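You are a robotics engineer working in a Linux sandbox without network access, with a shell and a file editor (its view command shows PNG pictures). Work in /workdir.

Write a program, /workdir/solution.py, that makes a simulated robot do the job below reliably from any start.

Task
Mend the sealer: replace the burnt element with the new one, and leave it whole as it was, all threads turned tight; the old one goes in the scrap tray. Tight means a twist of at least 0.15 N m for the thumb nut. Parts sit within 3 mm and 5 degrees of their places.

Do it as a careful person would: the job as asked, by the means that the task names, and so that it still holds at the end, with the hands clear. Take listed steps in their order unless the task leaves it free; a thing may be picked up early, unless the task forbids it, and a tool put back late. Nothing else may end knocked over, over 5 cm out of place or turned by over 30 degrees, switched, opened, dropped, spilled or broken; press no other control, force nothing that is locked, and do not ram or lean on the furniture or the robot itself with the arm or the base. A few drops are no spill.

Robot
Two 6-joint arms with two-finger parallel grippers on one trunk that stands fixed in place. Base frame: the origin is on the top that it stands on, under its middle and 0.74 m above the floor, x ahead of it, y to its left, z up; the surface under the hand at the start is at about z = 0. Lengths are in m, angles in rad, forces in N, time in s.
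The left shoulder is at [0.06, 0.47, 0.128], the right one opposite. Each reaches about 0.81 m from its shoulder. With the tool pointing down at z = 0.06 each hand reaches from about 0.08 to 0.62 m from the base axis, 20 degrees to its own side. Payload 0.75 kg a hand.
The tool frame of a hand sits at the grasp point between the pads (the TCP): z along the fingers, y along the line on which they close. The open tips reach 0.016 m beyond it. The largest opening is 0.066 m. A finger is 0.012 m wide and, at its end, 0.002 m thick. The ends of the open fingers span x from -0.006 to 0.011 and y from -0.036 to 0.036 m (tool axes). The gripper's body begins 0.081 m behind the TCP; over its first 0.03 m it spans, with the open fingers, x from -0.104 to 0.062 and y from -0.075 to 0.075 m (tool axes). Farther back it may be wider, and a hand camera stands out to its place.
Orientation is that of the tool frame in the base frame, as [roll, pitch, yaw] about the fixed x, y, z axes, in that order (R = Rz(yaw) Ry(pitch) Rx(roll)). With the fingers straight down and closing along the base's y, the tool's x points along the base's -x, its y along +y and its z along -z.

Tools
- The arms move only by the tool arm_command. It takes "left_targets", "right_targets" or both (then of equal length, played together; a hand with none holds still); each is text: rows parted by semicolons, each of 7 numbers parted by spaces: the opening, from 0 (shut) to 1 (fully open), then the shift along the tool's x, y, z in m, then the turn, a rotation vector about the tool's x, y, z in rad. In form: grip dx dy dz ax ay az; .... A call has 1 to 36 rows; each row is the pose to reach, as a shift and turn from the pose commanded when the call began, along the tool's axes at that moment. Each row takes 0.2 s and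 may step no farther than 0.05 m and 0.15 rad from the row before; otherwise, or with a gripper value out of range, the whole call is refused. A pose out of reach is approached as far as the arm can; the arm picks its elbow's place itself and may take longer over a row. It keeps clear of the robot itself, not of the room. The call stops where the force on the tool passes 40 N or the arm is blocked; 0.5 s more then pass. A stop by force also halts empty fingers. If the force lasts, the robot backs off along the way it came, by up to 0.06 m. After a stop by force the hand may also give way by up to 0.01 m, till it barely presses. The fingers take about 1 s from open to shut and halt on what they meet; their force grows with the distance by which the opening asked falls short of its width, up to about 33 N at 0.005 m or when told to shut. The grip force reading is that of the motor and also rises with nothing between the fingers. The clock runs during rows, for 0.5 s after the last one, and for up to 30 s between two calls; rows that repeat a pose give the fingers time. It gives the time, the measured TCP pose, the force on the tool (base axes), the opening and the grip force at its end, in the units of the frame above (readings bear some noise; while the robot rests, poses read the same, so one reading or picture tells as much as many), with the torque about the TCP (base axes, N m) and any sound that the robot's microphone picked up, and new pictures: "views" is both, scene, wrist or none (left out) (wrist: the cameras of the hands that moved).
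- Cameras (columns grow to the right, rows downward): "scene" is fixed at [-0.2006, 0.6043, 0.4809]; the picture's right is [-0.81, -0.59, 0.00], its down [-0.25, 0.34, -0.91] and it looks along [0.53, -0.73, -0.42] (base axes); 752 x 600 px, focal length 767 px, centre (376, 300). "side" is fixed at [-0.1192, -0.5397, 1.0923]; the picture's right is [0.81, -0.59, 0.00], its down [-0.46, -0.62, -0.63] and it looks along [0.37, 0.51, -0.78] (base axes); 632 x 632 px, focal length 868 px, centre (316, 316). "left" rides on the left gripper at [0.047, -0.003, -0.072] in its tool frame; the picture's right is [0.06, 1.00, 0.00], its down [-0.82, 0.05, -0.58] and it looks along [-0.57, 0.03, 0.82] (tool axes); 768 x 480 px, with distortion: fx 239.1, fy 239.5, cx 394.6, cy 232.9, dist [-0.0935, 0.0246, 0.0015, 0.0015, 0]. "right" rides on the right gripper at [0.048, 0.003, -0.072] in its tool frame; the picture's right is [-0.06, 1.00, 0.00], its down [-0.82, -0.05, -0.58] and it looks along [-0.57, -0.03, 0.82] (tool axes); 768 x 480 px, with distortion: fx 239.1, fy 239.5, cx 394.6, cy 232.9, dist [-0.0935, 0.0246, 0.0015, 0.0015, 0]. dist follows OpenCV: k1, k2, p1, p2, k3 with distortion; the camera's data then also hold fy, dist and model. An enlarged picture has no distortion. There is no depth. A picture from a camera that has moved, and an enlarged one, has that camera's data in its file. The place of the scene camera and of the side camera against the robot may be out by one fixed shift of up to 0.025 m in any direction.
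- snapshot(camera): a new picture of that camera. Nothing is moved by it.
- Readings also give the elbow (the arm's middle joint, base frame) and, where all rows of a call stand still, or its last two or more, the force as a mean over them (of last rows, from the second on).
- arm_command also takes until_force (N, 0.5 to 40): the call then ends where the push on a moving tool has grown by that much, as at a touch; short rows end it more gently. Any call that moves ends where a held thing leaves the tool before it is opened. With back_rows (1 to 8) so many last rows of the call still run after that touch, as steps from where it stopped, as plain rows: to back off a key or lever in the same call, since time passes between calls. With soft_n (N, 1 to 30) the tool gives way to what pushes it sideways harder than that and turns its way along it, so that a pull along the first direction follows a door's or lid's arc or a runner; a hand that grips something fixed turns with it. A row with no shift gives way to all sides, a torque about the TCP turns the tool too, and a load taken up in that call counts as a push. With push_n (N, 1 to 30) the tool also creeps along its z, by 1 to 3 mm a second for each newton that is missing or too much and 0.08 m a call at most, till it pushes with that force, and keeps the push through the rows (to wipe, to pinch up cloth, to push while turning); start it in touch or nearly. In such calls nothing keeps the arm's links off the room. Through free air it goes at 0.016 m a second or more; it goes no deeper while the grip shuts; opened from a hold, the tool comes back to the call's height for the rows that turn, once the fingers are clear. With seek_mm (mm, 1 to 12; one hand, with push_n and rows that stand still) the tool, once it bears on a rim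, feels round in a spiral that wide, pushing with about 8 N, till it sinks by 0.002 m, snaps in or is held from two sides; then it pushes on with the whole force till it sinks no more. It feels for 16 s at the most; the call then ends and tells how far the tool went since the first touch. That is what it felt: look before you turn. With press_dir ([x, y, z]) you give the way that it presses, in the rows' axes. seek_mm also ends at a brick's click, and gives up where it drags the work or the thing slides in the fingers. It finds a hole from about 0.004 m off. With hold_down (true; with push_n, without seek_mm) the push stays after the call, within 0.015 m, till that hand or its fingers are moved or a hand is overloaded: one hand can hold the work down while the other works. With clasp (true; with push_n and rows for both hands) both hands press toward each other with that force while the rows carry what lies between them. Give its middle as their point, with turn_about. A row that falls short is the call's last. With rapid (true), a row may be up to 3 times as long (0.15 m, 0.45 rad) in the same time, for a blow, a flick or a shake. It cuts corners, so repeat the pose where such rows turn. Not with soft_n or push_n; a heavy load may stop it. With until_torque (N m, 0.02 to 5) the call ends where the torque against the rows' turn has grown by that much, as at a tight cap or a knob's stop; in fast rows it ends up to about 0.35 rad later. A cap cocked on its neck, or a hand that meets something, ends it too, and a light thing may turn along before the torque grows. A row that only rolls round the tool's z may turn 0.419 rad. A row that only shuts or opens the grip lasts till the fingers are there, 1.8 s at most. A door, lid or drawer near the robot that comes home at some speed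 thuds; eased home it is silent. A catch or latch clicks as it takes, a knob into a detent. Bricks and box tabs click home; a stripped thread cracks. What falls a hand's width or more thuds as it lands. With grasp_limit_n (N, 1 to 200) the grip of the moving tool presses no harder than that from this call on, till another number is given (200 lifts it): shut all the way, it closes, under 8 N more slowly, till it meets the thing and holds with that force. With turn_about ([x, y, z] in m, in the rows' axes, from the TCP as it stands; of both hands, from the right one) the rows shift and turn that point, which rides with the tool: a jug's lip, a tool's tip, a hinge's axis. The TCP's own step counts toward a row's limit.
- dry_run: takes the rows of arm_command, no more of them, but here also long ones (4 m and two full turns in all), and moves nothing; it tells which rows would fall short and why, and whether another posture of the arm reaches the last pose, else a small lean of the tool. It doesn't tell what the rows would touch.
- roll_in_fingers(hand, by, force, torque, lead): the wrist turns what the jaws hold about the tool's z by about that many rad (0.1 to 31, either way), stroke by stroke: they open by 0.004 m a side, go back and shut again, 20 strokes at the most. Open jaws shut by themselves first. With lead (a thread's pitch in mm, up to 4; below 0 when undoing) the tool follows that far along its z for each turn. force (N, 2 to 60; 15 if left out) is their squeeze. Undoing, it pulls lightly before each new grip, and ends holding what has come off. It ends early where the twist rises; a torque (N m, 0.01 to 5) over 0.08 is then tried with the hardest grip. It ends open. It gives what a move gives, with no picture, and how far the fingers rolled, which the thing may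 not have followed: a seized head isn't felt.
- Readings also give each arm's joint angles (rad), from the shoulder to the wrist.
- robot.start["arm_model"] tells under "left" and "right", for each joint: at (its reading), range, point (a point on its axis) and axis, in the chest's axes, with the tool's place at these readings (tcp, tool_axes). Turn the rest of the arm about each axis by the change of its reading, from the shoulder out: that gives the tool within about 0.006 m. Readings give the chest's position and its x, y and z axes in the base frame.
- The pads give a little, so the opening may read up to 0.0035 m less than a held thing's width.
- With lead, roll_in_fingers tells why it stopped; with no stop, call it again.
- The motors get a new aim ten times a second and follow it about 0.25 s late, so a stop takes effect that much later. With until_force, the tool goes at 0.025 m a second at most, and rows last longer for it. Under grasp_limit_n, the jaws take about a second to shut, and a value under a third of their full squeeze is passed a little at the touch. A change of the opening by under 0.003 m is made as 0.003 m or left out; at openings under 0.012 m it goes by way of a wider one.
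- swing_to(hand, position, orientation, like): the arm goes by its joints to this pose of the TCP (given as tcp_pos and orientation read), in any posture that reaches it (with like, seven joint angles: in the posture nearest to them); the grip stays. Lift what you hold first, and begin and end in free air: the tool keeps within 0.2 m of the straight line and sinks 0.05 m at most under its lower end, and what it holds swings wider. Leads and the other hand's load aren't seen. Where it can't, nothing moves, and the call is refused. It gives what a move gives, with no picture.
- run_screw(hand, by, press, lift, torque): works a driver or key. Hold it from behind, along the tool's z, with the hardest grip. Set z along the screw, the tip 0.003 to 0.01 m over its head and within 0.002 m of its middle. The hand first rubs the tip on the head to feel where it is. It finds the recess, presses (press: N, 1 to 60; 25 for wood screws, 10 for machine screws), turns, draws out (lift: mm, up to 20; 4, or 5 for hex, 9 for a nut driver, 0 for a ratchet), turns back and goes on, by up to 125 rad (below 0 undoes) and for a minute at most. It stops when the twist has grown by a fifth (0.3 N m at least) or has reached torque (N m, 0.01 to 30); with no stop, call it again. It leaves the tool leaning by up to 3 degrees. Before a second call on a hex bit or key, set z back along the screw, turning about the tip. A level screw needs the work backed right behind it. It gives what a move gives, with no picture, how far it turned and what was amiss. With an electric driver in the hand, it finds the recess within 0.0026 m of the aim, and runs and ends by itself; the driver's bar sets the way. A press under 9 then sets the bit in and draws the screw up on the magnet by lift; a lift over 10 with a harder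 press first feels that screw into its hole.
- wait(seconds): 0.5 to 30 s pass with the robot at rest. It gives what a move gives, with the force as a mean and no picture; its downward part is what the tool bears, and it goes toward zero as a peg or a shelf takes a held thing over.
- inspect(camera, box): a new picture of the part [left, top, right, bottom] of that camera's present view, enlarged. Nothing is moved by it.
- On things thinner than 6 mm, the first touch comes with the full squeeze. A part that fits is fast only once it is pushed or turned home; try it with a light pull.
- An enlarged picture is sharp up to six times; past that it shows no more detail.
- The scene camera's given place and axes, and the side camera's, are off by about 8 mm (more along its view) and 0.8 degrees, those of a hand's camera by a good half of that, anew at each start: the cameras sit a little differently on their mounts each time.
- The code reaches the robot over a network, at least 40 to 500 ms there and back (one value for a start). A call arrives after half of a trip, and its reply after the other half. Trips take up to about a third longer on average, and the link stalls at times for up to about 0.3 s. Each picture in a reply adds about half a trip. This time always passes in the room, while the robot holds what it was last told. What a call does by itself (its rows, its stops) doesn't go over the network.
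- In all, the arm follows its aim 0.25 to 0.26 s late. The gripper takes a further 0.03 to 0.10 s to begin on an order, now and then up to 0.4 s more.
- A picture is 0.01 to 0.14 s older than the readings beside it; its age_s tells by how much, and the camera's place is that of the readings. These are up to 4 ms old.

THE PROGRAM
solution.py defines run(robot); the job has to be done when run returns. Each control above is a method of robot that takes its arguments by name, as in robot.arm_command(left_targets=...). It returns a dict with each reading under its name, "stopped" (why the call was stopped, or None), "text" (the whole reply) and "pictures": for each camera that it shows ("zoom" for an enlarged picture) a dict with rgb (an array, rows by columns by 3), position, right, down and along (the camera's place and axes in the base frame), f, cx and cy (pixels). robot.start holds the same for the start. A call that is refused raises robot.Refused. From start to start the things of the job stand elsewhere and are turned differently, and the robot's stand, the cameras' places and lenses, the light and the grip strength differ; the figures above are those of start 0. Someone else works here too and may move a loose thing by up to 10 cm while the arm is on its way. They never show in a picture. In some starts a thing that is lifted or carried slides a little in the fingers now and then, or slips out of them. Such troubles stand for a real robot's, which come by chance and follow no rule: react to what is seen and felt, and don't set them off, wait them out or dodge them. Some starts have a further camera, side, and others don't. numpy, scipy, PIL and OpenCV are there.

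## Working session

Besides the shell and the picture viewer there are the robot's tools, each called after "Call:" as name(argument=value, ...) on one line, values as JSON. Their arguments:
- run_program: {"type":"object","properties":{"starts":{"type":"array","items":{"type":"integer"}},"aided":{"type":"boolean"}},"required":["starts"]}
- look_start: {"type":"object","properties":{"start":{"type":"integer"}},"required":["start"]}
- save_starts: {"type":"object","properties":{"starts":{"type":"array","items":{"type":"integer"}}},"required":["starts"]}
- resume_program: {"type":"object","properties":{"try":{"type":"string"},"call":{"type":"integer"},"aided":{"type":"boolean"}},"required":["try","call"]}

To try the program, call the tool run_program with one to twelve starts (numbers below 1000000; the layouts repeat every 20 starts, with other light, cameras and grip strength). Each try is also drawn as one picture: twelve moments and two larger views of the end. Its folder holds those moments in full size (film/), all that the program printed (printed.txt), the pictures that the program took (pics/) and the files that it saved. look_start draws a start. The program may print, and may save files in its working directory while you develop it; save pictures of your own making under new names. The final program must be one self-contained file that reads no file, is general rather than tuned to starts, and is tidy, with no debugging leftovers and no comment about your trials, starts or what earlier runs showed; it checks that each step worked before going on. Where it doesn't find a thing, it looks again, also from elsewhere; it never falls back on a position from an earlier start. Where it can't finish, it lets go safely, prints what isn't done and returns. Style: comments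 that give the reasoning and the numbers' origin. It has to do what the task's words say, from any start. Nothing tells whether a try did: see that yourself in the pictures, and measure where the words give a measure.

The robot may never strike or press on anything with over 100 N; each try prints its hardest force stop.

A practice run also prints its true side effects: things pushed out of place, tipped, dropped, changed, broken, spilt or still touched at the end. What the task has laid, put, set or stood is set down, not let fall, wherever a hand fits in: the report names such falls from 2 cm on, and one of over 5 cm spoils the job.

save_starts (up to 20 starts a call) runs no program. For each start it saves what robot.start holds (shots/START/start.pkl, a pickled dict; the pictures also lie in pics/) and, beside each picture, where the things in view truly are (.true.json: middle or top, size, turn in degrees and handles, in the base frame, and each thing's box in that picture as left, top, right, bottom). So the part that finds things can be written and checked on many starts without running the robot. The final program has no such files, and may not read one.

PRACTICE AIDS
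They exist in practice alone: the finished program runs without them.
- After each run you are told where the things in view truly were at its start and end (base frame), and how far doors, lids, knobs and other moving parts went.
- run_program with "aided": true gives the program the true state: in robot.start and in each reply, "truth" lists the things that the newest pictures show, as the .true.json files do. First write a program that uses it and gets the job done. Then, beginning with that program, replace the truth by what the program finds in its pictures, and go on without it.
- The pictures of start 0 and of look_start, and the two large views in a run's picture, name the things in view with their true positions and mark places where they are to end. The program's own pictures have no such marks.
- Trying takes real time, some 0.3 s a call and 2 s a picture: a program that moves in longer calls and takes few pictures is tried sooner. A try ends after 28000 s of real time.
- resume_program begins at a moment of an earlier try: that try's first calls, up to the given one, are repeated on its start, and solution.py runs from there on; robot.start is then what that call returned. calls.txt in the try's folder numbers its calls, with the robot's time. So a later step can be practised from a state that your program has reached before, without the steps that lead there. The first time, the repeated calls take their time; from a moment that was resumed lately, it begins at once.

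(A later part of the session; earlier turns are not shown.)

```bash
cd /workdir && sed -n 740,1039p src/e_job.py; cat src/f_run.py src/dev.py
```

```text
        for _ in range(12):
            if part.hand is not None and not part.toppled:
                return part.hand
            if part.hand is not None:
                self.set_down(part.hand, part, part.stopover())
            self.find(part, hands[0])
            if part is self.fresh and part.ready_to_turn():
                self.turn_over(self.use(self.left), part)
                continue
            hand, room = self.choose_grasp(part, hands)
            by_the_wall = part.lowest(part.pose) < 8 * MM and outside(part.place, BODY) < 55 * MM
            if room < 1 * MM and part.way.offset and by_the_wall:
                self.draw_clear(self.use(hand), part)
            elif room < -3 * MM:  # the solids are drawn about that much too large
                part.seen = False
                raise Setback(f'no hand has room to take the {part.name}')
            else:
                part.tried.append(part.way)
                if self.close_on(self.use(hand), part):
                    self.lift(hand, part, part.entry + 3 * MM)
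                    if part.dropped and part.way.offset and hand.place[1] < 0:  # turned here, it might sweep the lever
                        self.travel(hand, pose([hand.place[0], 0, TRAVEL], hand.tool[:3, :3]))
                else:
                    part.tried.pop()
        raise Setback(f'the {part.name} does not come upright into the hand')

    def set_down(self, hand, part, spot, *beside):
        """Lay a held part at a spot. If it goes in the tray, the spot is given in the tray's frame."""
        def goal():
            return levelled(beside[0].pose, 0) @ spot if beside else spot

        def merit(shift):
            """If the sealer stands near the robot, the strip between the two is hardly wider than the gripper."""
            room = self.room(hand, part.tool_for(pose(shift) @ goal()), part)
            return min(room, 7 * MM) - 0.05 * np.linalg.norm(shift)

        spot = pose(max(part.leeway, key=merit)) @ spot
        note('spot', ps(spot), mm([merit(s) for s in [0 * X]]), 'trunk', ps(self.trunk.pose))  # DEV
        self.travel(hand, raised(part.tool_for(goal()), TRAVEL - 25 * MM))
        self.check(hand, part, *beside)
        hand.move(raised(part.tool_for(goal()), 30 * MM))
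        self.check(hand, part)
        hand.move(hand.tool_at(hand.over(part.tool_for(goal()), 9 * MM)), step=7 * MM)
        hand.sink(part.lowest(part.pose) - part.lowest(spot) + 0.5 * MM)
        note('  set down', ps(inv(goal()) @ part.pose), hand.force)  # DEV
        tips_over = part.toppled and part in self.nuts
        self.let_go(hand, part, None if tips_over else spot[2, 3])
        hand.move(raised(hand.tool, 70 * MM))
        if tips_over:
            part.seen = False
        else:
            self.check(hand, *beside, part)

    def place_cover(self, hand):
        """The cover shifts by a millimetre in its holes. To serve as a landmark, it is measured against the others."""
        hand.jolted(3 * MM)
        view = self.look(hand, with_cover=False)
        if view.steady:
            self.measure(hand, self.cover, view)

    def mount(self, hand, part):
        """Lower a held part over its pins or studs. If it fails twice, the aim is tried a little to each side."""
        for nudge in (0 * X, 0 * X, Y, -Y, X, -X):
            entry = pose(nudge * MM) @ raised(part.seat, part.entry)
            above = raised(part.tool_for(entry), 42 * MM)
            if part is self.cover:  # from right above, it hides most of the sealer
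                self.travel(hand, pose(-65 * MM * X) @ above)
                self.look(hand)
            self.travel(hand, above)
            if part is self.nuts[1]:
                self.place_cover(hand)
            elif part is not self.cover:
                hand.jolted(3 * MM)
            self.check(hand, self.sealer, part)
            hand.move(hand.tool_at(hand.over(part.tool_for(entry), 8 * MM)), step=8 * MM)
            for _ in range(6):
                self.check(hand, self.sealer, part)
                before = hand.q
                hand.settle(hand.over(part.tool_for(entry), 6 * MM), part.tolerance, part.held[:3, 3])
                if hand.q is before:
                    break
            gap = part.place[2] - entry[2, 3]
            note('  aim', ps(inv(entry) @ hand.tool_at(hand.sunk(hand.q, gap)) @ part.held), 'hover', mm(gap))  # DEV
            hand.sink(gap + part.drop + 2 * MM, 1.5 * MM)
            hand.jolted()
            self.check(hand, part)
            left = part.error()[1] - (part.entry - part.drop)
            note('  mounted' if left < 0.55 * part.drop else '  NOT MOUNTED', mm(left), hand.force)  # DEV
            if left < min(0.55 * part.drop, 4 * MM):
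                return
            hand.sink(-part.drop - 4 * MM)
        raise Setback(f'the {part.name} does not go on')

    def put_on(self, part, *hands):
        """Put the element or the cover in its place, and see that it sits there once it is let go."""
        self.find(part, hands[0])
        if not part.seated:
            hand = self.take(part, *hands)
            self.mount(hand, part)
            self.let_go(hand, part, part.seat[2, 3])
        self.check(self.working, part)
        note('  seated', mm(part.error()))  # DEV
        part.seated = part.in_place()
        if not part.seated:
            raise Setback(f'the {part.name} does not sit in its place')

    # -- turning nuts --

    def close_on_seated(self, hand, nut):
        nut.way = Way(0)
        if not self.close_on(self.use(hand), nut):
            raise Setback(f'the {nut.name} sits otherwise than it seemed')
        nut.tight = False

    def regrip(self, hand, nut, angle):
        """Open, roll the wrist back to about a joint angle, see where the nut has got to, and take it by its flats."""
        hand.grip(nut.opening)
        hand.roll(angle)
        hand.jolted()
        if not self.measure(hand, nut, hand.view(nut.place, 140)):
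            hand.roll(angle / 2)  # the lamp's glare may be off the nut from another side
            self.check(hand, nut)
        wanted = hand.must_reach(nut.grasp(hand))
        wanted[ROLL] = angle + wrapped(wanted[ROLL] - angle, 30 * DEG)
        hand.roll(wanted[ROLL])
        hand.settle(wanted, ROUGHLY)
        hand.grip(0)
        note('  nut in tool', mm(apply(inv(hand.tool), nut.place)), 'gap', mm(hand.gap))  # DEV
        if abs(hand.gap - nut.width) > 4 * MM:
            raise Setback(f'the fingers missed the {nut.name}')

    def comes_off(self, hand, nut):
        """End a stroke in a light pull, 4 mm of the arm's spring. The thread lets the hand rise by 1 mm at most.
        A nut that follows farther is in the hand; otherwise the hand comes down again."""
        hand.roll(1.3 - STROKE)
        before, height = hand.q, hand.place[2]
        hand.roll(-STROKE, -1, -4 * MM, 0.14)
        note('  pull: rose', mm(hand.place - hand.tool_at(before)[:3, 3]), hand.force)  # DEV
        if hand.place[2] > height + 1.2 * MM:
            hand.sink(-4 * MM)
            nut.taken_by(hand)
            self.check(hand, nut)
            if nut.error()[1] > 8.5 * MM:
                return True
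            nut.left_at(nut.place[2], seated=True)
        hand.follow([np.r_[before[:ROLL], hand.q[ROLL]]])
        return False

    def unscrew(self, hand, nut):
        """A stroke raises the nut by 0.9 mm, until it runs off its thread 6.3 mm above its seat.
        Let go there it might topple, so each of the last strokes tries whether it is free."""
        for _ in range(14):
            note('heights', mm(nut.error()[1]))  # DEV
            if nut.error()[1] < 5.4 * MM:
                hand.roll(-STROKE)
            elif self.comes_off(hand, nut):
                return self.lift(hand, nut, 5 * MM)
            self.regrip(hand, nut, STROKE)
        raise Setback(f'the {nut.name} does not come off')

    def screw_down(self, hand, nut):
        """Whole strokes, and short steps over the last 2.6 mm: the twist rises by 0.1 N m in 0.1 rad once the nut is
        home, and at about 0.55 N m the pads ride over its corners."""
        idle = np.median(hand.idle_twists)
        for _ in range(14):
            if nut.error()[1] > 2.6 * MM:
                hand.roll(STROKE, 1, 1 * MM)
                note('  stroke twist %.2f idle %.2f' % (hand.twist, idle))  # DEV
            else:
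                twists = []  # DEV
                while hand.q[ROLL] < STROKE:
                    hand.roll(hand.q[ROLL] + (0.1 if hand.twist - idle > 0.07 else 0.25), 0.5)
                    twists.append(hand.twist)  # DEV
                    if hand.twist - idle > TIGHT:
                        note('twists', np.round(twists, 2))  # DEV
                        nut.tight = True
                        return self.let_go(hand, nut, nut.place[2])
            self.regrip(hand, nut, -STROKE)
        raise Setback(f'the {nut.name} does not get tight')

    # -- the steps: each can be begun again from wherever a setback has left things --

    def find_the_sealer(self):
        pictures = self.robot.start['pictures']
        for _ in range(3):
            found = self.find_sealer([View(picture) for picture in pictures.values()], flat([0.3, 0, 0]), 0.2)
            if found is not None:
                for hand in (self.left, self.right):
                    hand.rebase(found)
                self.working = self.left
                return
            for hand in (self.left, self.right):
                hand.move(downward([0.16, hand.place[1], max(hand.place[2], 0.2) + 0.02]))
            pictures = {camera: self.robot.snapshot(camera=camera)['pictures'][camera] for camera in pictures}
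        raise Setback('the sealer cannot be seen')

    def get_ready(self):
        """The black fingers show best against the bare table."""
        for hand, y in ((self.left, 0.25), (self.right, -0.05)):
            hand.anchor()
            for x, yaw in ((-0.14, 0), (-0.17, 0), (-0.14, hand.facing)):
                self.travel(hand, downward([x, y, 0.2], yaw), FULL_GAP)
                if hand.find_fingers():
                    break
            else:
                raise Setback(f'the {hand.side} camera does not show its fingertips')
        self.check(self.use(self.right), self.sealer, self.cover)

    def take_nut_off(self, nut):
        hand = self.right
        self.find(nut, hand)
        if nut.seated:
            self.close_on_seated(hand, nut)
            self.unscrew(hand, nut)
        self.set_down(self.take(nut, hand, self.left), nut, nut.aside)

    def take_cover_off(self):
        self.set_down(self.take(self.cover, self.right), self.cover, self.cover.aside)

    def scrap_element(self):
        def in_tray():
            corners = apply(inv(self.tray.pose) @ self.burnt.pose, corners_of(self.burnt.boxes[0]))
            return self.burnt.hand is None and (abs(corners[:, :2]) < TRAY[1, :2]).all() and (corners[:, 2] < 0).all()

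        for part in (self.tray, self.burnt):
            self.find(part, self.left)
        if not in_tray():
            hand = self.take(self.burnt, self.left)
            self.set_down(hand, self.burnt, flat([0, 0, TRAY_FLOOR - self.burnt.lowest(np.eye(4))]), self.tray)
        if not in_tray():
            raise Setback('the burnt element is not in the tray')

    def put_nut_on(self, nut):
        hand = self.right
        self.find(nut, hand)
        if not nut.seated:
            nut.tight = False
            self.mount(self.take(nut, hand, self.left), nut)
            off_axis = np.linalg.norm(apply(nut.held, [0 * Z, NUT[0] * Z])[:, :2], axis=1).max()
            nut.left_at(nut.place[2], seated=True)
            if off_axis > 3 * MM:  # it has slid in the fingers, and the wrist would crank it round the stud
                self.regrip(hand, nut, hand.q[ROLL])
        elif not nut.tight:
            self.close_on_seated(hand, nut)
        if not nut.tight:
            self.screw_down(hand, nut)
        self.travel(self.use(hand), self.vantages(hand)[0][1], FULL_GAP)
        self.place_cover(hand)
        self.check(hand, nut)
        note('  tight at', mm(nut.error()))  # DEV
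        if nut.error()[1] > 2 * MM:
            nut.tight = False
            raise Setback(f'the {nut.name} is not down on the cover')

    def steps(self):
        return [('find the sealer', self.find_the_sealer),
                ('get the hands ready', self.get_ready),
                ('find the new element', partial(self.find, self.fresh, self.right)),
                *[(f'take off the {nut.name}', partial(self.take_nut_off, nut)) for nut in self.nuts],
                ('take off the cover', self.take_cover_off),
                ('put the burnt element in the scrap tray', self.scrap_element),
                ('put in the new element', partial(self.put_on, self.fresh, self.right, self.left)),
                ('put the cover back', partial(self.put_on, self.cover, self.right)),
                *[(f'screw the {nut.name} back on', partial(self.put_nut_on, nut)) for nut in self.nuts[::-1]],
                ('take the hands clear', lambda: self.park(self.working))]

    # -- when something has gone wrong --

    def load(self):
        """The part that the working hand still holds. One that has slipped out has to be looked for."""
        for part in self.loose:
            if part.hand is not None:
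                if part.gripped():
                    return part
                part.left_at(None)
                part.seen, part.dropped = False, True
        return None

    def recover(self):
        """Come clear of whatever the hand is at, and find the sealer again."""
        hand = self.working
        if hand is not None:
            hand.take(self.robot.wait(seconds=1))
            hand.bias[:] = 0  # it may have been learnt while the hand bore on something
            if self.load() is None and hand.opening == 0:
                hand.grip(min(hand.gap + 7 * MM, 31 * MM))
            if hand.place[2] < TRAVEL:
                hand.sink(-15 * MM)
            self.survey(hand)

    def give_up(self):
        """Lay down what is held, and take the hand clear."""
        if self.working is not None:
            for step in (self.recover,
                         lambda: self.load() and self.set_down(self.working, self.load(), self.load().aside),
                         lambda: self.park(self.working)):
                try:
                    step()
                except (Setback, self.robot.Refused) as trouble:
                    print(f'While stopping: {trouble}.')


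ATTEMPTS = 12  # of each step


def run(robot):
    job = Job(robot)
    steps = job.steps()
    for number, (what, step) in enumerate(steps):
        for attempt in range(ATTEMPTS):
            try:
                if attempt:
                    job.recover()
                step()
                break
            except (Setback, robot.Refused) as trouble:
                print(f'Could not {what}: {trouble}.')
        else:
            job.give_up()
            print('Not done:', '; '.join(what for what, _ in steps[number:]) + '.')
            return
    print('The sealer is mended.')
import pickle
np.set_printoptions(precision=4,suppress=True,linewidth=170)
LOG=[]; MOVES=[]; SETTLES=[]
def keep(name,pic,d,**kw): LOG.append((name,pic,dict({k:v for k,v in d.items() if k not in ('pictures','text')},**kw)))
def dump(): [e[2].pop('hold',0) for e in LOG]; pickle.dump(LOG,open('log.pkl','wb')); pickle.dump((MOVES,SETTLES),open('moves.pkl','wb'))
def mm(v): return '['+' '.join('%.1f'%x for x in np.ravel(v)*1e3)+']'
def dg(v): return '['+' '.join('%.1f'%x for x in np.degrees(np.ravel(v)))+']'
def ps(t): return mm(t[:3,3])+dg(rotvec(t[:3,:3]))
def tl(t): return mm(t[:3,3])+dg(t[:2,2])
def overlay(fit,view,im=None,scale=1):
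    if im is None: im=cv2.resize(view.rgb[:,:,::-1].astype(np.uint8),None,fx=scale,fy=scale,interpolation=cv2.INTER_CUBIC)
    sightings,error,limit,seen=fit.dev; k=0
    for s in sightings:
        n=len(s[1])
        if s[0] is view and id(view) in seen:
            edges,ins,st=seen[id(view)]; inl=np.zeros(len(ins),bool); inl[np.where(st)[0]]=(abs(error)<limit)[k:k+n]
            for p,o,i in zip(view.pixels(apply(fit.pose,edges.points)),ins,inl):
                if o: cv2.circle(im,tuple(((p+.5)*scale*8-4).astype(int)),8,(0,255,0) if i else (0,0,255),-1,cv2.LINE_AA,3)
        k+=n
    return im
def residuals(fit):
    sightings,error,limit,seen=fit.dev; names=np.concatenate([seen[id(s[0])][0].names[seen[id(s[0])][2]] for s in sightings])
    return ' '.join('%s %.1f'%(k,np.median(error[names==k])) for k in sorted(set(names)))
class Counted:
    def __init__(s,r,n=0): s.r,s.n,s.start,s.Refused,s.truth=r,n,r.start,r.Refused,{t['name']:t for t in r.start.get('truth',[])}
    def __getattr__(s,k):
        f=getattr(s.r,k)
        def g(**kw):
            s.n+=1; d=f(**kw)
            s.truth.update({t['name']:t for t in d.get('truth',[]) or []}); s.last=d
            if d.get('truth'): s.nuts=[t for t in d['truth'] if t['name']=='thumb nut']
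            if 'sound' in d.get('text','') or 'heard' in d.get('text',''): note('SOUND',[l for l in d['text'].split('\n') if 'sound' in l or 'heard' in l])
            return d
        return g
def plain(o):
    if isinstance(o,Counted): return ('@robot',)
    if isinstance(o,(Fit,View)): return None
    if type(o).__name__=='Way': return ('@way',tuple(o))
    if isinstance(o,dict): return {k:plain(v) for k,v in o.items()}
    if type(o) is list: return [plain(v) for v in o]
    if callable(o) and getattr(o,'__name__',None) in globals(): return ('@fn',o.__name__)
    if type(o).__module__==Counted.__module__ and hasattr(o,'__dict__') and not callable(o):
        if id(o) in SEEN: return ('@ref',id(o))
        SEEN.add(id(o)); return ('@obj',type(o).__name__,id(o),plain(o.__dict__))
    return o
def revive(o,robot,refs):
    if type(o) is tuple and o and type(o[0]) is str:
        if o[0]=='@robot': return robot
        if o[0]=='@way': return Way(*o[1])
        if o[0]=='@fn': return globals()[o[1]]
        if o[0]=='@ref': return refs[o[1]]
        if o[0]=='@obj':
            c=globals()[o[1]]; x=refs[o[2]]=c.__new__(c); x.__dict__.update(revive(o[3],robot,refs)); return x
    if isinstance(o,dict): return {k:revive(v,robot,refs) for k,v in o.items()}
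    if type(o) is list: return [revive(v,robot,refs) for v in o]
    return o
SEEN=set()
def save(name,robot,things):
    SEEN.clear(); st=dict(robot.start); 
    pickle.dump((robot.n,st,plain(things)),open('ck_%s.pkl'%name,'wb')); note('CHECKPOINT',name,'call',robot.n)
def load(path,robot):
    n,st,things=pickle.load(open(path,'rb')); r=Counted(robot,n); r.start=st
    return r,revive(things,r,{})

NOTES=open('notes.txt','w')
def note(*a): print(*a,file=NOTES,flush=True)
detail=note
def shown(name,view,hand,fit):
    key=id(view)
    if not (LOG and LOG[-1][2].get('key')==key):
        LOG.append(('',view.picture,dict(key=key,camera=view.camera,dots=[],hold=view)))
        if len(LOG)>1: LOG[-2][2].pop('hold',None)
    d=LOG[-1][2]; LOG[-1]=((LOG[-1][0]+' '+name).strip(),LOG[-1][1],d)
    if hand: d.update(tool=hand.tool,gap=hand.gap,q=hand.q)
    sightings,error,limit,seen=fit.dev
    if id(view) in seen:
        edges,ins,st=seen[id(view)]
        if len(error)==st.sum():
            inl=np.zeros(len(ins),bool); inl[np.where(st)[0]]=abs(error)<limit
            P=fit.pose
            d['dots'].append((view.pixels(apply(P,edges.points))[ins],inl[ins]))
def truth_of(robot,part):
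    T=getattr(robot,'truth',{}); n={'cover':'element cover'}.get(part.name,part.name)
    if 'nut' in n: n='thumb nut'
    if n not in T or 'spare sealer' not in T: return ''
    s=T['spare sealer']; S=flat([*s['centre'][:2],0],(s['yaw']+90)*DEG)@pose([.006,.025,0]); t=T[n]
    if 'nut' in n and robot.__dict__.get('nuts'): t=min(robot.nuts,key=lambda t:np.linalg.norm(apply(inv(S),t['centre'])-part.place))
    return 'TRUE %s top %.0f yaw %.0f tilt %.0f'%(mm(apply(inv(S),t['centre'])[:2]),t['foot_top_z'][1]*1e3,t['yaw']-s['yaw'],t['tilt'])
def sealer_truth(robot):
    s=getattr(robot,'truth',{}).get('spare sealer')
    if not s: return ''
    k=(*s['centre'][:2],s['yaw'],s['tilt'])
    if robot.__dict__.get('was')==k: return ''
    robot.was=k; return 'SEALER AT %s'%str(k)
def watch(hand,route):
    pts=np.concatenate([apply(P,np.linspace([x,b[0,1],z],[x,b[1,1],z],30)) for P,b in ((LEVER_OPEN,LEVER),(np.eye(4),POSTS)) for x in b[:,0] for z in b[:,2]])
    if hand.side=='right' and abs(hand.from_base[0,3])>.05:
        d=[(min(clearance(apply(inv(P),s),b) for P,b in ((LEVER_OPEN,LEVER),(np.eye(4),POSTS))),k,i) for i,q in enumerate(route) if i%2==0 or i==len(route)-1 for k,s in enumerate(hand.solids(q,hand.gap))]
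        if min(d)[0]<.010: note('  CLOSE',mm(min(d)[0]),'solid',min(d)[1],'row',min(d)[2],'of',len(route),tl(hand.tool_at(route[min(d)[2]])))
```

```bash
cd /workdir && cat src/c_shapes.py | sed -n 1,110p; grep -n "^def \|^class " src/a_geom.py src/b_vision.py; cat res.sh x6.py n.sh f.sh probe.py
```

```text
# ---------------------------------------------------------------------------------------------
# The shapes, as measured in enlarged pictures. The sealer's frame lies on the table under the middle
# of the element: y runs along the element away from the hinge, the studs are toward -x. A loose
# part's frame lies in the middle of its top, with y along its length.
# ---------------------------------------------------------------------------------------------

BODY = box((-54, 42), (-193, 143), (4, 58))
POSTS = box((-26, 26), (-187, -159), (58, 112))
LEVER = box((-17, 17), (0, 300), (-20, 12))  # the sealer's arm with its pad, along y from the hinge
LEVER_OPEN = pose([0, -173 * MM, 98 * MM], rot(125 * DEG * X))
STUDS = np.array([[-34, -70, 0], [-34, 70, 0]]) * MM
STUD_TOP, PIN_TOP = 72 * MM, 71.3 * MM
RAIL = box((-5, 5), (-98, 98), (58, 64))
FITTINGS = [RAIL] + [stud + box((-3, 3), (-3, 3), (58, 72)) for stud in STUDS]
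REST = [box((-20, 20), (-70, 70), (0, 4)), box((-20, 20), (-68, -56), (4, 16)), box((-20, 20), (56, 68), (4, 16))]
ELEMENT = box((-7, 7), (-98, 98), (-9, 0))
ON_EDGE = box((-4.5, 4.5), (-98, 98), (-14, 0))  # an element that has fallen on its side
LIES = UPRIGHT, ON_SIDE, UPSIDE_DOWN = 'upright', 'on its side', 'upside down'
ELEMENT_HOLES = np.array([[0, -88, 0], [0, 88, 0]]) * MM
CHANNEL = box((-12.4, 12.4), (-102, 102), (-19, 0))
FLANGE = box((-50, -12.4), (-102, 102), (-19, -16.5))
COVER_HOLES = STUDS + FLANGE[1, 2] * Z
NUT = box((-13, 13), (-13, 13), (-18, 0))
KNOB, COLLAR = np.array([[12.8, -12, 0], [7, -18, -12]]) * MM  # the nut's two bodies: radius, foot and top
KNOB_MIDDLE = -6 * MM * Z
TRAY = box((-50, 50), (-125, 125), (-25, 0))
TRAY_WALLS = [box(x, y, (-25, 0)) for x, y in (((-50, -47), (-125, 125)), ((47, 50), (-125, 125)),
                                               ((-50, 50), (-125, -122)), ((-50, 50), (122, 125)))]
TRAY_FLOOR = 4 * MM

# In the base frame: the robot's round foot, and the pole that slants back from it.
TRUNK = [box((-50, 50), (-50, 50), (0, 50)), box((-35, 35), (-35, 35), (50, 110)),
         box((-60, 20), (-25, 25), (110, 220)), box((-105, -15), (-25, 25), (220, 340))]

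# In the tool's frame, for the finger on the +y side of shut jaws.
TIP = 16 * MM
TIP_CORNERS = np.array([[8.7, -0.3, 16], [-1.35, -0.3, 16], [8.7, 1.26, 16]]) * MM
FINGER_HULLS = [np.array(h) * MM for h in (
    [[8.7, 0, 16], [-1.4, 0, 16], [8.7, 1.6, 16], [15.6, 18, -20], [-28, 6.8, -60], [-28, 30, -60], [23, 30, -60]],
    [[16, 7, -27], [16, 30, -27], [22, 7, -60], [22, 50, -60], [20, 40, -39], [-28, 7, -60], [-28, 50, -60]])]
# The gripper's body and its camera, in the tool's frame.
GRIPPER = [box((-104, 62), (-75, 75), (-125, -81)), box((30, 62), (-12, 12), (-90, -62))]
# The arm's links are 104 mm wide at the elbow; 6 mm a side are added for the error of the readings.
# x runs from a link's joint to the next, y along the joint's axis.
UPPER_ARM = np.array([[x, y, z] for y in (-56, 56)
                      for x, z in ((-25, -25), (-25, 25), (295, -25), (335, -25), (315, 85))]) * MM
FOREARM = np.array([[x, side * y, z] for side in (-1, 1) for z in (-24, 24)
                    for x, y in ((-24, 58), (70, 58), (200, 28))]) * MM


def finger_hulls(gap):
    return [(hull + gap / 2 * Y) * [1, side, 1] for hull in FINGER_HULLS for side in (-1, 1)]


def finger_edges(gap):
    edges = Edges()
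    for side in (-1, 1):
        mirror = np.array([1, side, 1])
        front, back, outer = TIP_CORNERS + gap / 2 * Y
        for a, b, outward in ((front, back, [0, -1, 0.3]),
                              (outer, outer + np.array([4.87, 11.43, -25]) * MM, [0.3, 1, 0.3]),
                              (back, back + np.array([-8.88, 2.49, -25]) * MM, [-0.3, -1, 0])):
            edges.line(a * mirror, b * mirror, outward * mirror, dark, 0.7 * MM)
    return edges


def sealer_edges(eye):
    """The blue body, the steel rail under the element, and the studs."""
    edges = Edges()
    edges.name = 'body'  # DEV
    edges.outline(*BODY, 5 * MM, eye, blue, foot=False)
    edges.name = 'rail'  # DEV
    edges.rectangle(*RAIL, RAIL[1, 2], warm, 6 * MM)
    for stud in STUDS:
        away = unit((stud - eye) * (X + Y))
        across = np.cross(Z, away)
        edges.name = 'stud'  # DEV
        for side in (across, -across):
            edges.line(stud + 2.9 * MM * side + 60 * MM * Z, stud + 2.9 * MM * side + 69 * MM * Z, side, warm, 1.5 * MM)
        # The tip is chamfered: from above its shoulder is the outline, from a slant its flat end.
        steep = np.linalg.norm((stud - eye)[:2]) < 0.45 * (eye[2] - STUD_TOP)
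        radius, height = (2.9 * MM, STUD_TOP - 2 * MM) if steep else (2 * MM, STUD_TOP)
        outward = np.array([rot(angle * Z) @ away for angle in np.linspace(-0.8, 0.8, 6)])
        edges.name = 'stip%d' % steep  # DEV
        edges.add(stud + radius * outward + height * Z, np.cross(Z, outward), outward, warm)
    return edges


def cover_edges(eye):
    """The orange strip on the channel, and the steel flange with its two holes."""
    edges = Edges()
    edges.name = 'cstr'  # DEV
    edges.outline(CHANNEL[0] * (X + Y) - 1.6 * MM * Z, CHANNEL[1], 0.5 * MM, eye, warm)
    low, high = FLANGE
    corners = np.array([[high[0], low[1]], low[:2], [low[0], high[1]], high[:2]])
    for a, b, outward in zip(corners, corners[1:], (-Y, -X, Y)):
        edges.name = 'cfl' + ''.join('-.+'[int(c) + 1] for c in outward)  # DEV
        edges.line([*a, high[2]], [*b, high[2]], outward, steel, 4 * MM)
    edges.name = 'chole'  # DEV
    for hole in COVER_HOLES:
        edges.circle(hole, 4 * MM, dark)
    return edges.keep(~behind(edges.points, eye, CHANNEL[0] + MM, CHANNEL[1] - MM))


def ribbon_edges(eye):
    edges = Edges()
    edges.name = 'erib'  # DEV
    edges.rectangle((-1.5 * MM, -83 * MM), (1.5 * MM, 83 * MM), 0, dark, 6 * MM)
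    return edges
src/a_geom.py:16:class Setback(Exception):
src/a_geom.py:24:def rot(vector):
src/a_geom.py:28:def rotvec(matrix):
src/a_geom.py:32:def pose(place=(0, 0, 0), axes=np.eye(3)):
src/a_geom.py:39:def squared_up(axes):
src/a_geom.py:45:def inv(t):
src/a_geom.py:49:def apply(t, points):
src/a_geom.py:53:def small(six):
src/a_geom.py:58:def six(t):
src/a_geom.py:62:def twist(a, b):
src/a_geom.py:67:def raised(t, height):
src/a_geom.py:71:def unit(v):
src/a_geom.py:75:def ring(count):
src/a_geom.py:81:def flat(place, yaw=0.0):
src/a_geom.py:86:def yaw_of(t):
src/a_geom.py:90:def wrapped(angle, period):
src/a_geom.py:94:def tilt_of(t):
src/a_geom.py:98:def levelled(t, height):
src/a_geom.py:102:def box(x, y, z):
src/a_geom.py:107:def corners_of(low_and_high):
src/a_geom.py:111:def outside(points, low_and_high):
src/a_geom.py:116:def clearance(solid, low_and_high):
src/a_geom.py:127:def downward(place, yaw=0.0, lean=0.0):
src/b_vision.py:5:class View:
src/b_vision.py:47:def blue(rgb):
src/b_vision.py:51:def warm(rgb):
src/b_vision.py:55:def light(rgb):
src/b_vision.py:60:def dark(rgb):
src/b_vision.py:64:def steel(rgb):
src/b_vision.py:68:def brass(rgb):
src/b_vision.py:73:def behind(points, eye, low, high):
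src/b_vision.py:81:class Edges:
src/b_vision.py:146:def find_edges(view, edges, to_camera, reach):
src/b_vision.py:182:class Fit:
src/b_vision.py:237:def best_of(fits):
src/b_vision.py:241:def spread_of(shift, turn):
src/b_vision.py:247:def search(view, edges, expected, radius, swing, blur, hidden=None):
#!/bin/sh
# res.sh [ck [lost-expr]] : build solution.py for a resume
f=None; l=None; [ -n "$1" ] && f="'/workdir/runs/$1.pkl'"; [ -n "$2" ] && l="'$2'"
sed "s#^FROM=.*#FROM=$f#; s#^LOST=.*#LOST=$l#" ${3:-x6.py} > my/drv.py; sh build.sh my/drv.py

FROM=None
LOST=None
LAST=99
new_element_edges=burnt_element_edges=None
def shim(job,robot):
    if not hasattr(job,'rest'):
        new=Job(robot)
        for o,n in zip(job.loose,new.loose):
            n.__dict__.update({k:v for k,v in o.__dict__.items() if k in ('hand','held','first_held','lying','level','seen','seated','tight')})
        new.left,new.right,new.working=job.left,job.right,job.working
        job.__dict__=new.__dict__; job.trunk.pose=job.right.from_base
    if LOST:
        h=job.working; h.take(robot.wait(seconds=.5)); h.commanded,h.anchored,h.opening=h.read,False,0
        p=eval(LOST); p.seen=p.seated=False; p.level=None; job.recover()
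def run(robot):
    k=0
    if FROM: robot,(job,k)=load(FROM,robot); shim(job,robot); k+=(k>=2 and ('/040_' in FROM or '/042_' in FROM))
    else: robot=Counted(robot); job=Job(robot)
    steps=job.steps()
    try:
        for i in range(k,min(LAST,len(steps))):
            what,step=steps[i]; note('=====',what,'pic',len(LOG))
            for attempt in range(4):
                try:
                    if attempt: job.recover()
                    step(); break
                except (Setback,robot.Refused) as e:
                    print('SETBACK',what,':',str(e)[:90],'call',robot.n); note('SETBACK',e,'call',robot.n)
                    keep('scene',robot.snapshot(camera='scene')['pictures']['scene'],{})
            else:
                job.give_up(); print('NOT DONE',what); return
            save(str(i+1),robot,[job,i+1])
        print('DONE')
    finally: dump()
#!/bin/sh
# n.sh run [width] : the notes, short
grep -v "settle\|CLOSE\|^anchor" runs/$1*/notes.txt -h | sed 's/thumb nut at the /nut_/; s/  measure /  m /; s/ element/_el/; s/-0\.0\b/0/g; s/\b0\.0\b/0/g; s/\.0\b//g' | cut -c1-${2:-165}
#!/bin/sh
# f.sh run [width]: the notes without the weak finds and plain looks
./n.sh $1 ${2:-150} | grep -v "^    flat" | awk '/  find /{ if ($0 ~ /\] (0\.[89][0-9]|1\.00|1) /) print; next} /^look/{ if ($0 ~ /SEALER/) print; next} {print}'
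def run(robot):
    s=robot.start
    print('P',s['time'],s['right_tcp_pos'],s['right_wrist_force'],s['right_ft_torque'],s['right_finger_gap'],s['right_joint angles'],s.get('stopped'))
    d=robot.snapshot(camera='right')
    for t in d.get('truth',[]):
        if 'nut' in t['name'] or t['name']=='spare sealer': print(t['name'],t['centre'],t['tilt'],t['foot_top_z'])
```

```bash
cd /workdir && ls runs | tail -30; cat runs/073_start557/printed.txt | head -30; cat runs/073_start529/printed.txt | head -30; sed -n 1,3p runs/073_start557/calls.txt | cut -c1-300
```

```text
068_start274
069_start17
069_start249
070_start249
071_start309
071_start317
071_start323
071_start346
071_start370
071_start392
071_start415
071_start438
071_start459
071_start462
073_start500
073_start529
073_start557
073_start564
073_start585
073_start611
073_start634
073_start656
073_start679
073_start693
074_start500
074_start634
075_start634
076_start634
077_start634
078_start634
Could not put the burnt element in the scrap tray: the left hand was stopped in row 3 (left hand): the held thing left the tool; the commanded pose is now the measured one.
Could not screw the thumb nut at the front back on: the thumb nut at the front does not go on.
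Could not screw the thumb nut at the front back on: the thumb nut at the front is not where it was.
Could not screw the thumb nut at the front back on: the fingers missed the thumb nut at the front.
Could not screw the thumb nut at the front back on: the fingers missed the thumb nut at the front.
Could not screw the thumb nut at the front back on: the fingers do not get round the thumb nut at the front.
Could not screw the thumb nut at the front back on: the fingers missed the thumb nut at the front.
Could not screw the thumb nut at the front back on: the fingers missed the thumb nut at the front.
Could not screw the thumb nut at the front back on: the fingers missed the thumb nut at the front.
Could not screw the thumb nut at the front back on: the fingers missed the thumb nut at the front.
Could not screw the thumb nut at the front back on: the fingers missed the thumb nut at the front.
Could not screw the thumb nut at the front back on: the fingers missed the thumb nut at the front.
The sealer is mended.
Could not take off the cover: the right hand was stopped in row 10 (right hand): the held thing left the tool; the commanded pose is now the measured one.
Could not screw the thumb nut at the hinge back on: the thumb nut at the hinge is not where it was.
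Could not screw the thumb nut at the hinge back on: the right hand was kept short of its goal.
Could not screw the thumb nut at the hinge back on: the right hand was kept short of its goal.
Could not screw the thumb nut at the hinge back on: the right hand was kept short of its goal.
Could not screw the thumb nut at the hinge back on: the right hand was kept short of its goal.
Could not screw the thumb nut at the hinge back on: the right hand was stopped in row 17 (right hand): the force on the tool passed its limit at 50 N (the readings are from after the stop); the commanded pose is now the measured one.
Could not screw the thumb nut at the hinge back on: the right hand was stopped in row 15 (right hand): the arm was blocked (upper arm on something outside); the commanded pose is now the measured one.
Could not screw the thumb nut at the hinge back on: the right hand was stopped in row 3 (right hand): the arm was blocked (upper arm on something outside); the commanded pose is now the measured one.
Could not screw the thumb nut at the hinge back on: the right hand was stopped in row 3 (right hand): the arm was blocked (upper arm on something outside); the commanded pose is now the measured one.
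Could not screw the thumb nut at the hinge back on: the right hand was stopped in row 3 (right hand): the arm was blocked (upper arm on something outside); the commanded pose is now the measured one.
Could not screw the thumb nut at the hinge back on: the right hand was stopped in row 3 (right hand): the arm was blocked (upper arm on something outside); the commanded pose is now the measured one.
Could not screw the thumb nut at the hinge back on: the right hand was stopped in row 3 (right hand): the arm was blocked (upper arm on something outside); the commanded pose is now the measured one.
While stopping: the right hand was stopped in row 3 (right hand): the arm was blocked (upper arm on something outside); the commanded pose is now the measured one.
Not done: screw the thumb nut at the hinge back on; take the hands clear.
1 2.5 s swing_to
2 5.5 s arm_command
3 5.6 s inspect
```

```bash
cd /workdir && ls runs/073_start557; awk 'NR>=345 && NR<=506 {printf "%s:%s:%s ", $1, $2, substr($4,1,4)}' runs/073_start557/calls.txt | sed 's/:arm_//g'; echo; cat t41.py | head -40; ls my | head -50
```

```text
calls.txt
film.png
printed.txt
solution.py
345:576.1:snap 346:578.9 347:579.0:snap 348:580.9 349:582.5 350:582.6:snap 351:583.0:snap 352:585.1 353:585.2:snap 354:587.0 355:588.5 356:590.1 357:591.7 358:593.3 359:594.9 360:595.0:snap 361:596.9 362:598.5 363:600.1 364:600.1:snap 365:601.9 366:603.5 367:605.1 368:606.7 369:606.8:snap 370:609.4 371:609.5:snap 372:611.5 373:613.0 374:613.1:snap 375:613.5:snap 376:615.3 377:615.4:snap 378:617.5 379:619.1 380:620.7 381:622.3 382:623.9 383:625.5 384:625.6:snap 385:627.4 386:629.0 387:630.8 388:632.4 389:633.9 390:635.5 391:637.1 392:637.2:snap 393:639.0 394:640.6 395:642.2 396:643.8 397:643.9:snap 398:645.6 399:647.2 400:648.8 401:648.9:snap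 402:650.7 403:652.3 404:653.9 405:655.5 406:657.1 407:657.1:snap 408:658.9 409:660.5 410:662.1 411:663.7 412:665.3 413:666.9 414:668.5 415:670.1 416:671.7 417:674.1 418:674.1:snap 419:676.1 420:678.1 421:678.2:snap 422:678.6:snap 423:680.6 424:680.7:snap 425:682.5 426:684.3 427:684.4:snap 428:686.2 429:686.3:snap 430:689.0 431:689.1:snap 432:691.1 433:692.7 434:692.8:snap 435:693.2:snap 436:695.0 437:695.1:snap 438:696.9 439:698.5 440:698.6:snap 441:701.4 442:701.5:snap 443:703.5 444:705.0:wait 445:707.4 446:711.3 447:711.4:snap 448:711.8:snap 449:715.7 450:715.8:snap 451:716.2:snap 452:718.0 453:718.1:snap 454:719.9 455:721.6 456:723.2 457:725.0 458:726.8 459:728.4 460:730.0 461:732.0 462:733.8 463:733.9:snap 464:735.6 465:737.4 466:739.0 467:740.8 468:742.4 469:744.0 470:745.6 471:747.2 472:748.8 473:750.4 474:752.0 475:753.6 476:753.7:snap 477:755.5 478:757.1 479:758.7 480:760.3 481:762.1 482:763.7 483:765.3 484:765.4:snap 485:767.2 486:769.0 487:770.5 488:770.6:snap 489:772.4 490:774.0 491:775.6 492:777.4 493:779.0 494:779.1:snap 495:780.9 496:782.5 497:785.0 498:785.1:snap 499:786.3 500:787.5 501:787.6:insp 502:789.1 503:789.2:snap 504:791.1:wait 505:793.5 506:797.4 
import sys,pickle,importlib.util,numpy as np
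spec=importlib.util.spec_from_file_location('cur',sys.argv[1] if len(sys.argv)>1 else 'my/cur.py'); S=importlib.util.module_from_spec(spec); spec.loader.exec_module(S)
globals().update({k:v for k,v in vars(S).items() if not k.startswith('__')})
class R: Refused=Exception
def job_for(s,x,y):
    r=R(); r.start=pickle.load(open(f'shots/{s}/start.pkl','rb')); j=Job(r)
    f=flat([x,y,0])
    for h in (j.left,j.right): h.rebase(f)
    j.trunk.pose=inv(f); j.working=j.right
    return j
def rooms(j,hand,tool,part):
    q=hand.joints_for(tool)
    if q is None: return None
    sol=hand.solids(q,part.opening)
    return {o.name[:6]:round(1e3*min(o.give+clearance(apply(inv(o.pose),s),b) for s in sol for b in o.boxes)) for o in j.things if o.seen and o is not part and min(o.give+clearance(apply(inv(o.pose),s),b) for s in sol for b in o.boxes)<.0149}
if __name__=='__main__':
  for s,x,y in ((9,.247,-.065),(9,.237,-.065),(9,.247,-.015),(1,.297,-.065)):
    j=job_for(s,x,y); print('sealer',x,y)
    for n in j.nuts: n.pose=n.aside
    c=j.cover
    for cx in (-.145,-.135,-.13,-.125,-.12,-.115):
        c.pose=flat([cx,0,.019]); out=[]
        for way in (Way(1,.02),Way(1,.02,10*DEG),Way(1,.02,-10*DEG),Way(1,.05)):
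            c.way=way; out.append([rooms(j,j.right,raised(c.grasp(j.right),h),c) for h in (0,.045)])
        print(cx,out)
    c.pose=c.seat
    for n in j.nuts: print(n.name,[rooms(j,j.right,raised(n.grasp(j.right),h),n) for h in (0,.045)])
all_scene.png
all_side.png
cur.py
drv.py
e1.py
e10.py
e11.py
e2.py
e3.py
e4.py
e5.py
e6.py
e7.py
e8.py
e9.py
ends.png
m.png
m1.png
m2.png
sol_017.py
z13.png
z19.png
z3.png
```

```bash
cd /workdir && cat > probe.py <<'E'
import numpy as np
def run(robot):
    s=robot.start
    print('P',s['time'],s['right_tcp_pos'],s['right_orientation'],s['right_wrist_force'],s['right_ft_torque'],s['right_finger_gap'],s.get('stopped'))
    d=robot.snapshot(camera='right')
    robot.inspect(camera='right',box=[300,140,500,300])
    T=d.get('truth',[])
    se=[t for t in T if t['name']=='spare sealer']
    for t in T:
        if 'nut' in t['name'] or t['name']=='spare sealer' or 'cover' in t['name']:
            rel=''
            if se:
                a=np.radians(se[0]['yaw']+90); R=np.array([[np.cos(a),-np.sin(a)],[np.sin(a),np.cos(a)]])
                rel=np.round(1e3*(R.T@(np.array(t['centre'][:2])-se[0]['centre'][:2])-[.006,.025]),1)
            print(t['name'],t['centre'],rel,t['yaw'],t['tilt'],t['foot_top_z'])
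E
cp probe.py solution.py
```

```text
(no output)
```

Call:
resume_program(try="073_start557", call=370, aided=true)

```text
start 557: the program ran to its end; ended at 610 s after 2 calls; force stops 0; side effects: sp nut0 is still touched; sp nut0 does not stay where it was left; picture: runs/080_start557/film.png
truly, at the start (base frame, m): new element middle [0.336, -0.011, 0.021], turned -86.0 degrees; element cover middle [0.228, -0.065, 0.067], turned -90.0 degrees; thumb nut middle [0.213, 0.005, 0.07], turned -90.0 degrees; thumb nut middle [0.213, -0.135, 0.07], turned -90.0 degrees; burnt element middle [0.247, -0.065, 0.069], turned -90.0 degrees; scrap top [0.277, 0.175, 0.004], turned -90.0 degrees; spare sealer arm middle [0.247, -0.35, 0.25], turned to 125.0 degrees (shut 0.0, open 125.0); scrap tray middle [0.277, 0.175, 0.013], turned -90.0 degrees; element rest middle [0.336, -0.011, 0.008], turned -86.0 degrees; spare sealer middle [0.241, -0.09, 0.056], turned -90.0 degrees; leaflet middle [0.528, -0.137, 0.133], turned -85.0 degrees; refill bottle middle [0.362, 0.465, 0.07], turned -121.0 degrees; bottle cap middle [0.187, 0.405, 0.011], turned 90.0 degrees; refill bottle middle [0.277, 0.465, 0.07], turned -168.0 degrees; bottle cap middle [0.187, 0.465, 0.011], turned 90.0 degrees
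truly, at the end (base frame, m): new element middle [0.246, -0.065, 0.069], turned -89.0 degrees; element cover middle [0.226, -0.067, 0.067], turned -90.0 degrees; thumb nut middle [0.211, 0.003, 0.081], turned -68.0 degrees; thumb nut middle [0.129, -0.207, 0.009], turned -22.0 degrees; burnt element middle [0.278, 0.176, 0.009], turned 0.0 degrees; scrap top [0.277, 0.175, 0.004], turned -90.0 degrees; spare sealer middle [0.239, -0.091, 0.056], turned -89.0 degrees; element rest middle [0.337, -0.011, 0.008], turned -86.0 degrees; scrap tray middle [0.277, 0.175, 0.013], turned -90.0 degrees; bottle cap middle [0.187, 0.405, 0.011], turned 90.0 degrees; bottle cap middle [0.187, 0.465, 0.011], turned 90.0 degrees; refill bottle middle [0.277, 0.465, 0.07], turned -168.0 degrees; leaflet middle [0.528, -0.137, 0.133], turned -85.0 degrees; bottle cap middle [0.187, 0.525, 0.011], turned 90.0 degrees; refill bottle middle [0.362, 0.465, 0.07], turned -121.0 degrees; refill bottle middle [0.277, 0.55, 0.07], turned 98.0 degrees
truly, parts that move: spare sealer arm turns from 0 (shut) to 125 (open) degrees: 125 at the start, 125 to 125 on the way, 125 at the end
P 609.4 [0.209, 0.0024, 0.0974] [3.091, 0.036, -1.602] [-0.7, -2.3, 8.7] [-0.13, -0.01, 0.0] 0.0231 None
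element cover [0.226, -0.067, 0.067] [-18.6  -0.8] -90.0 0 [0.058, 0.077]
thumb nut [0.211, 0.003, 0.081] [-32.4  69.5] -68.0 3 [0.071, 0.091]
thumb nut [0.129, -0.207, 0.009] [-118.  -139.1] -22.0 0 [0.0, 0.018]
spare sealer [0.239, -0.091, 0.056] [ -6. -25.] -89.0 0 [0.0, 0.112]
```

```bash
cd /workdir && ls runs/080_start557 runs/080_start557/pics; md5sum solution.py probe.py
```

```text
runs/080_start557:
calls.txt
film
film.png
pics
printed.txt
solution.py

runs/080_start557/pics:
417_right.json
417_right.png
418_zoom.json
418_zoom.png
a7d32fcc06bfca8856dc154f1235dabd  solution.py
a7d32fcc06bfca8856dc154f1235dabd  probe.py
```

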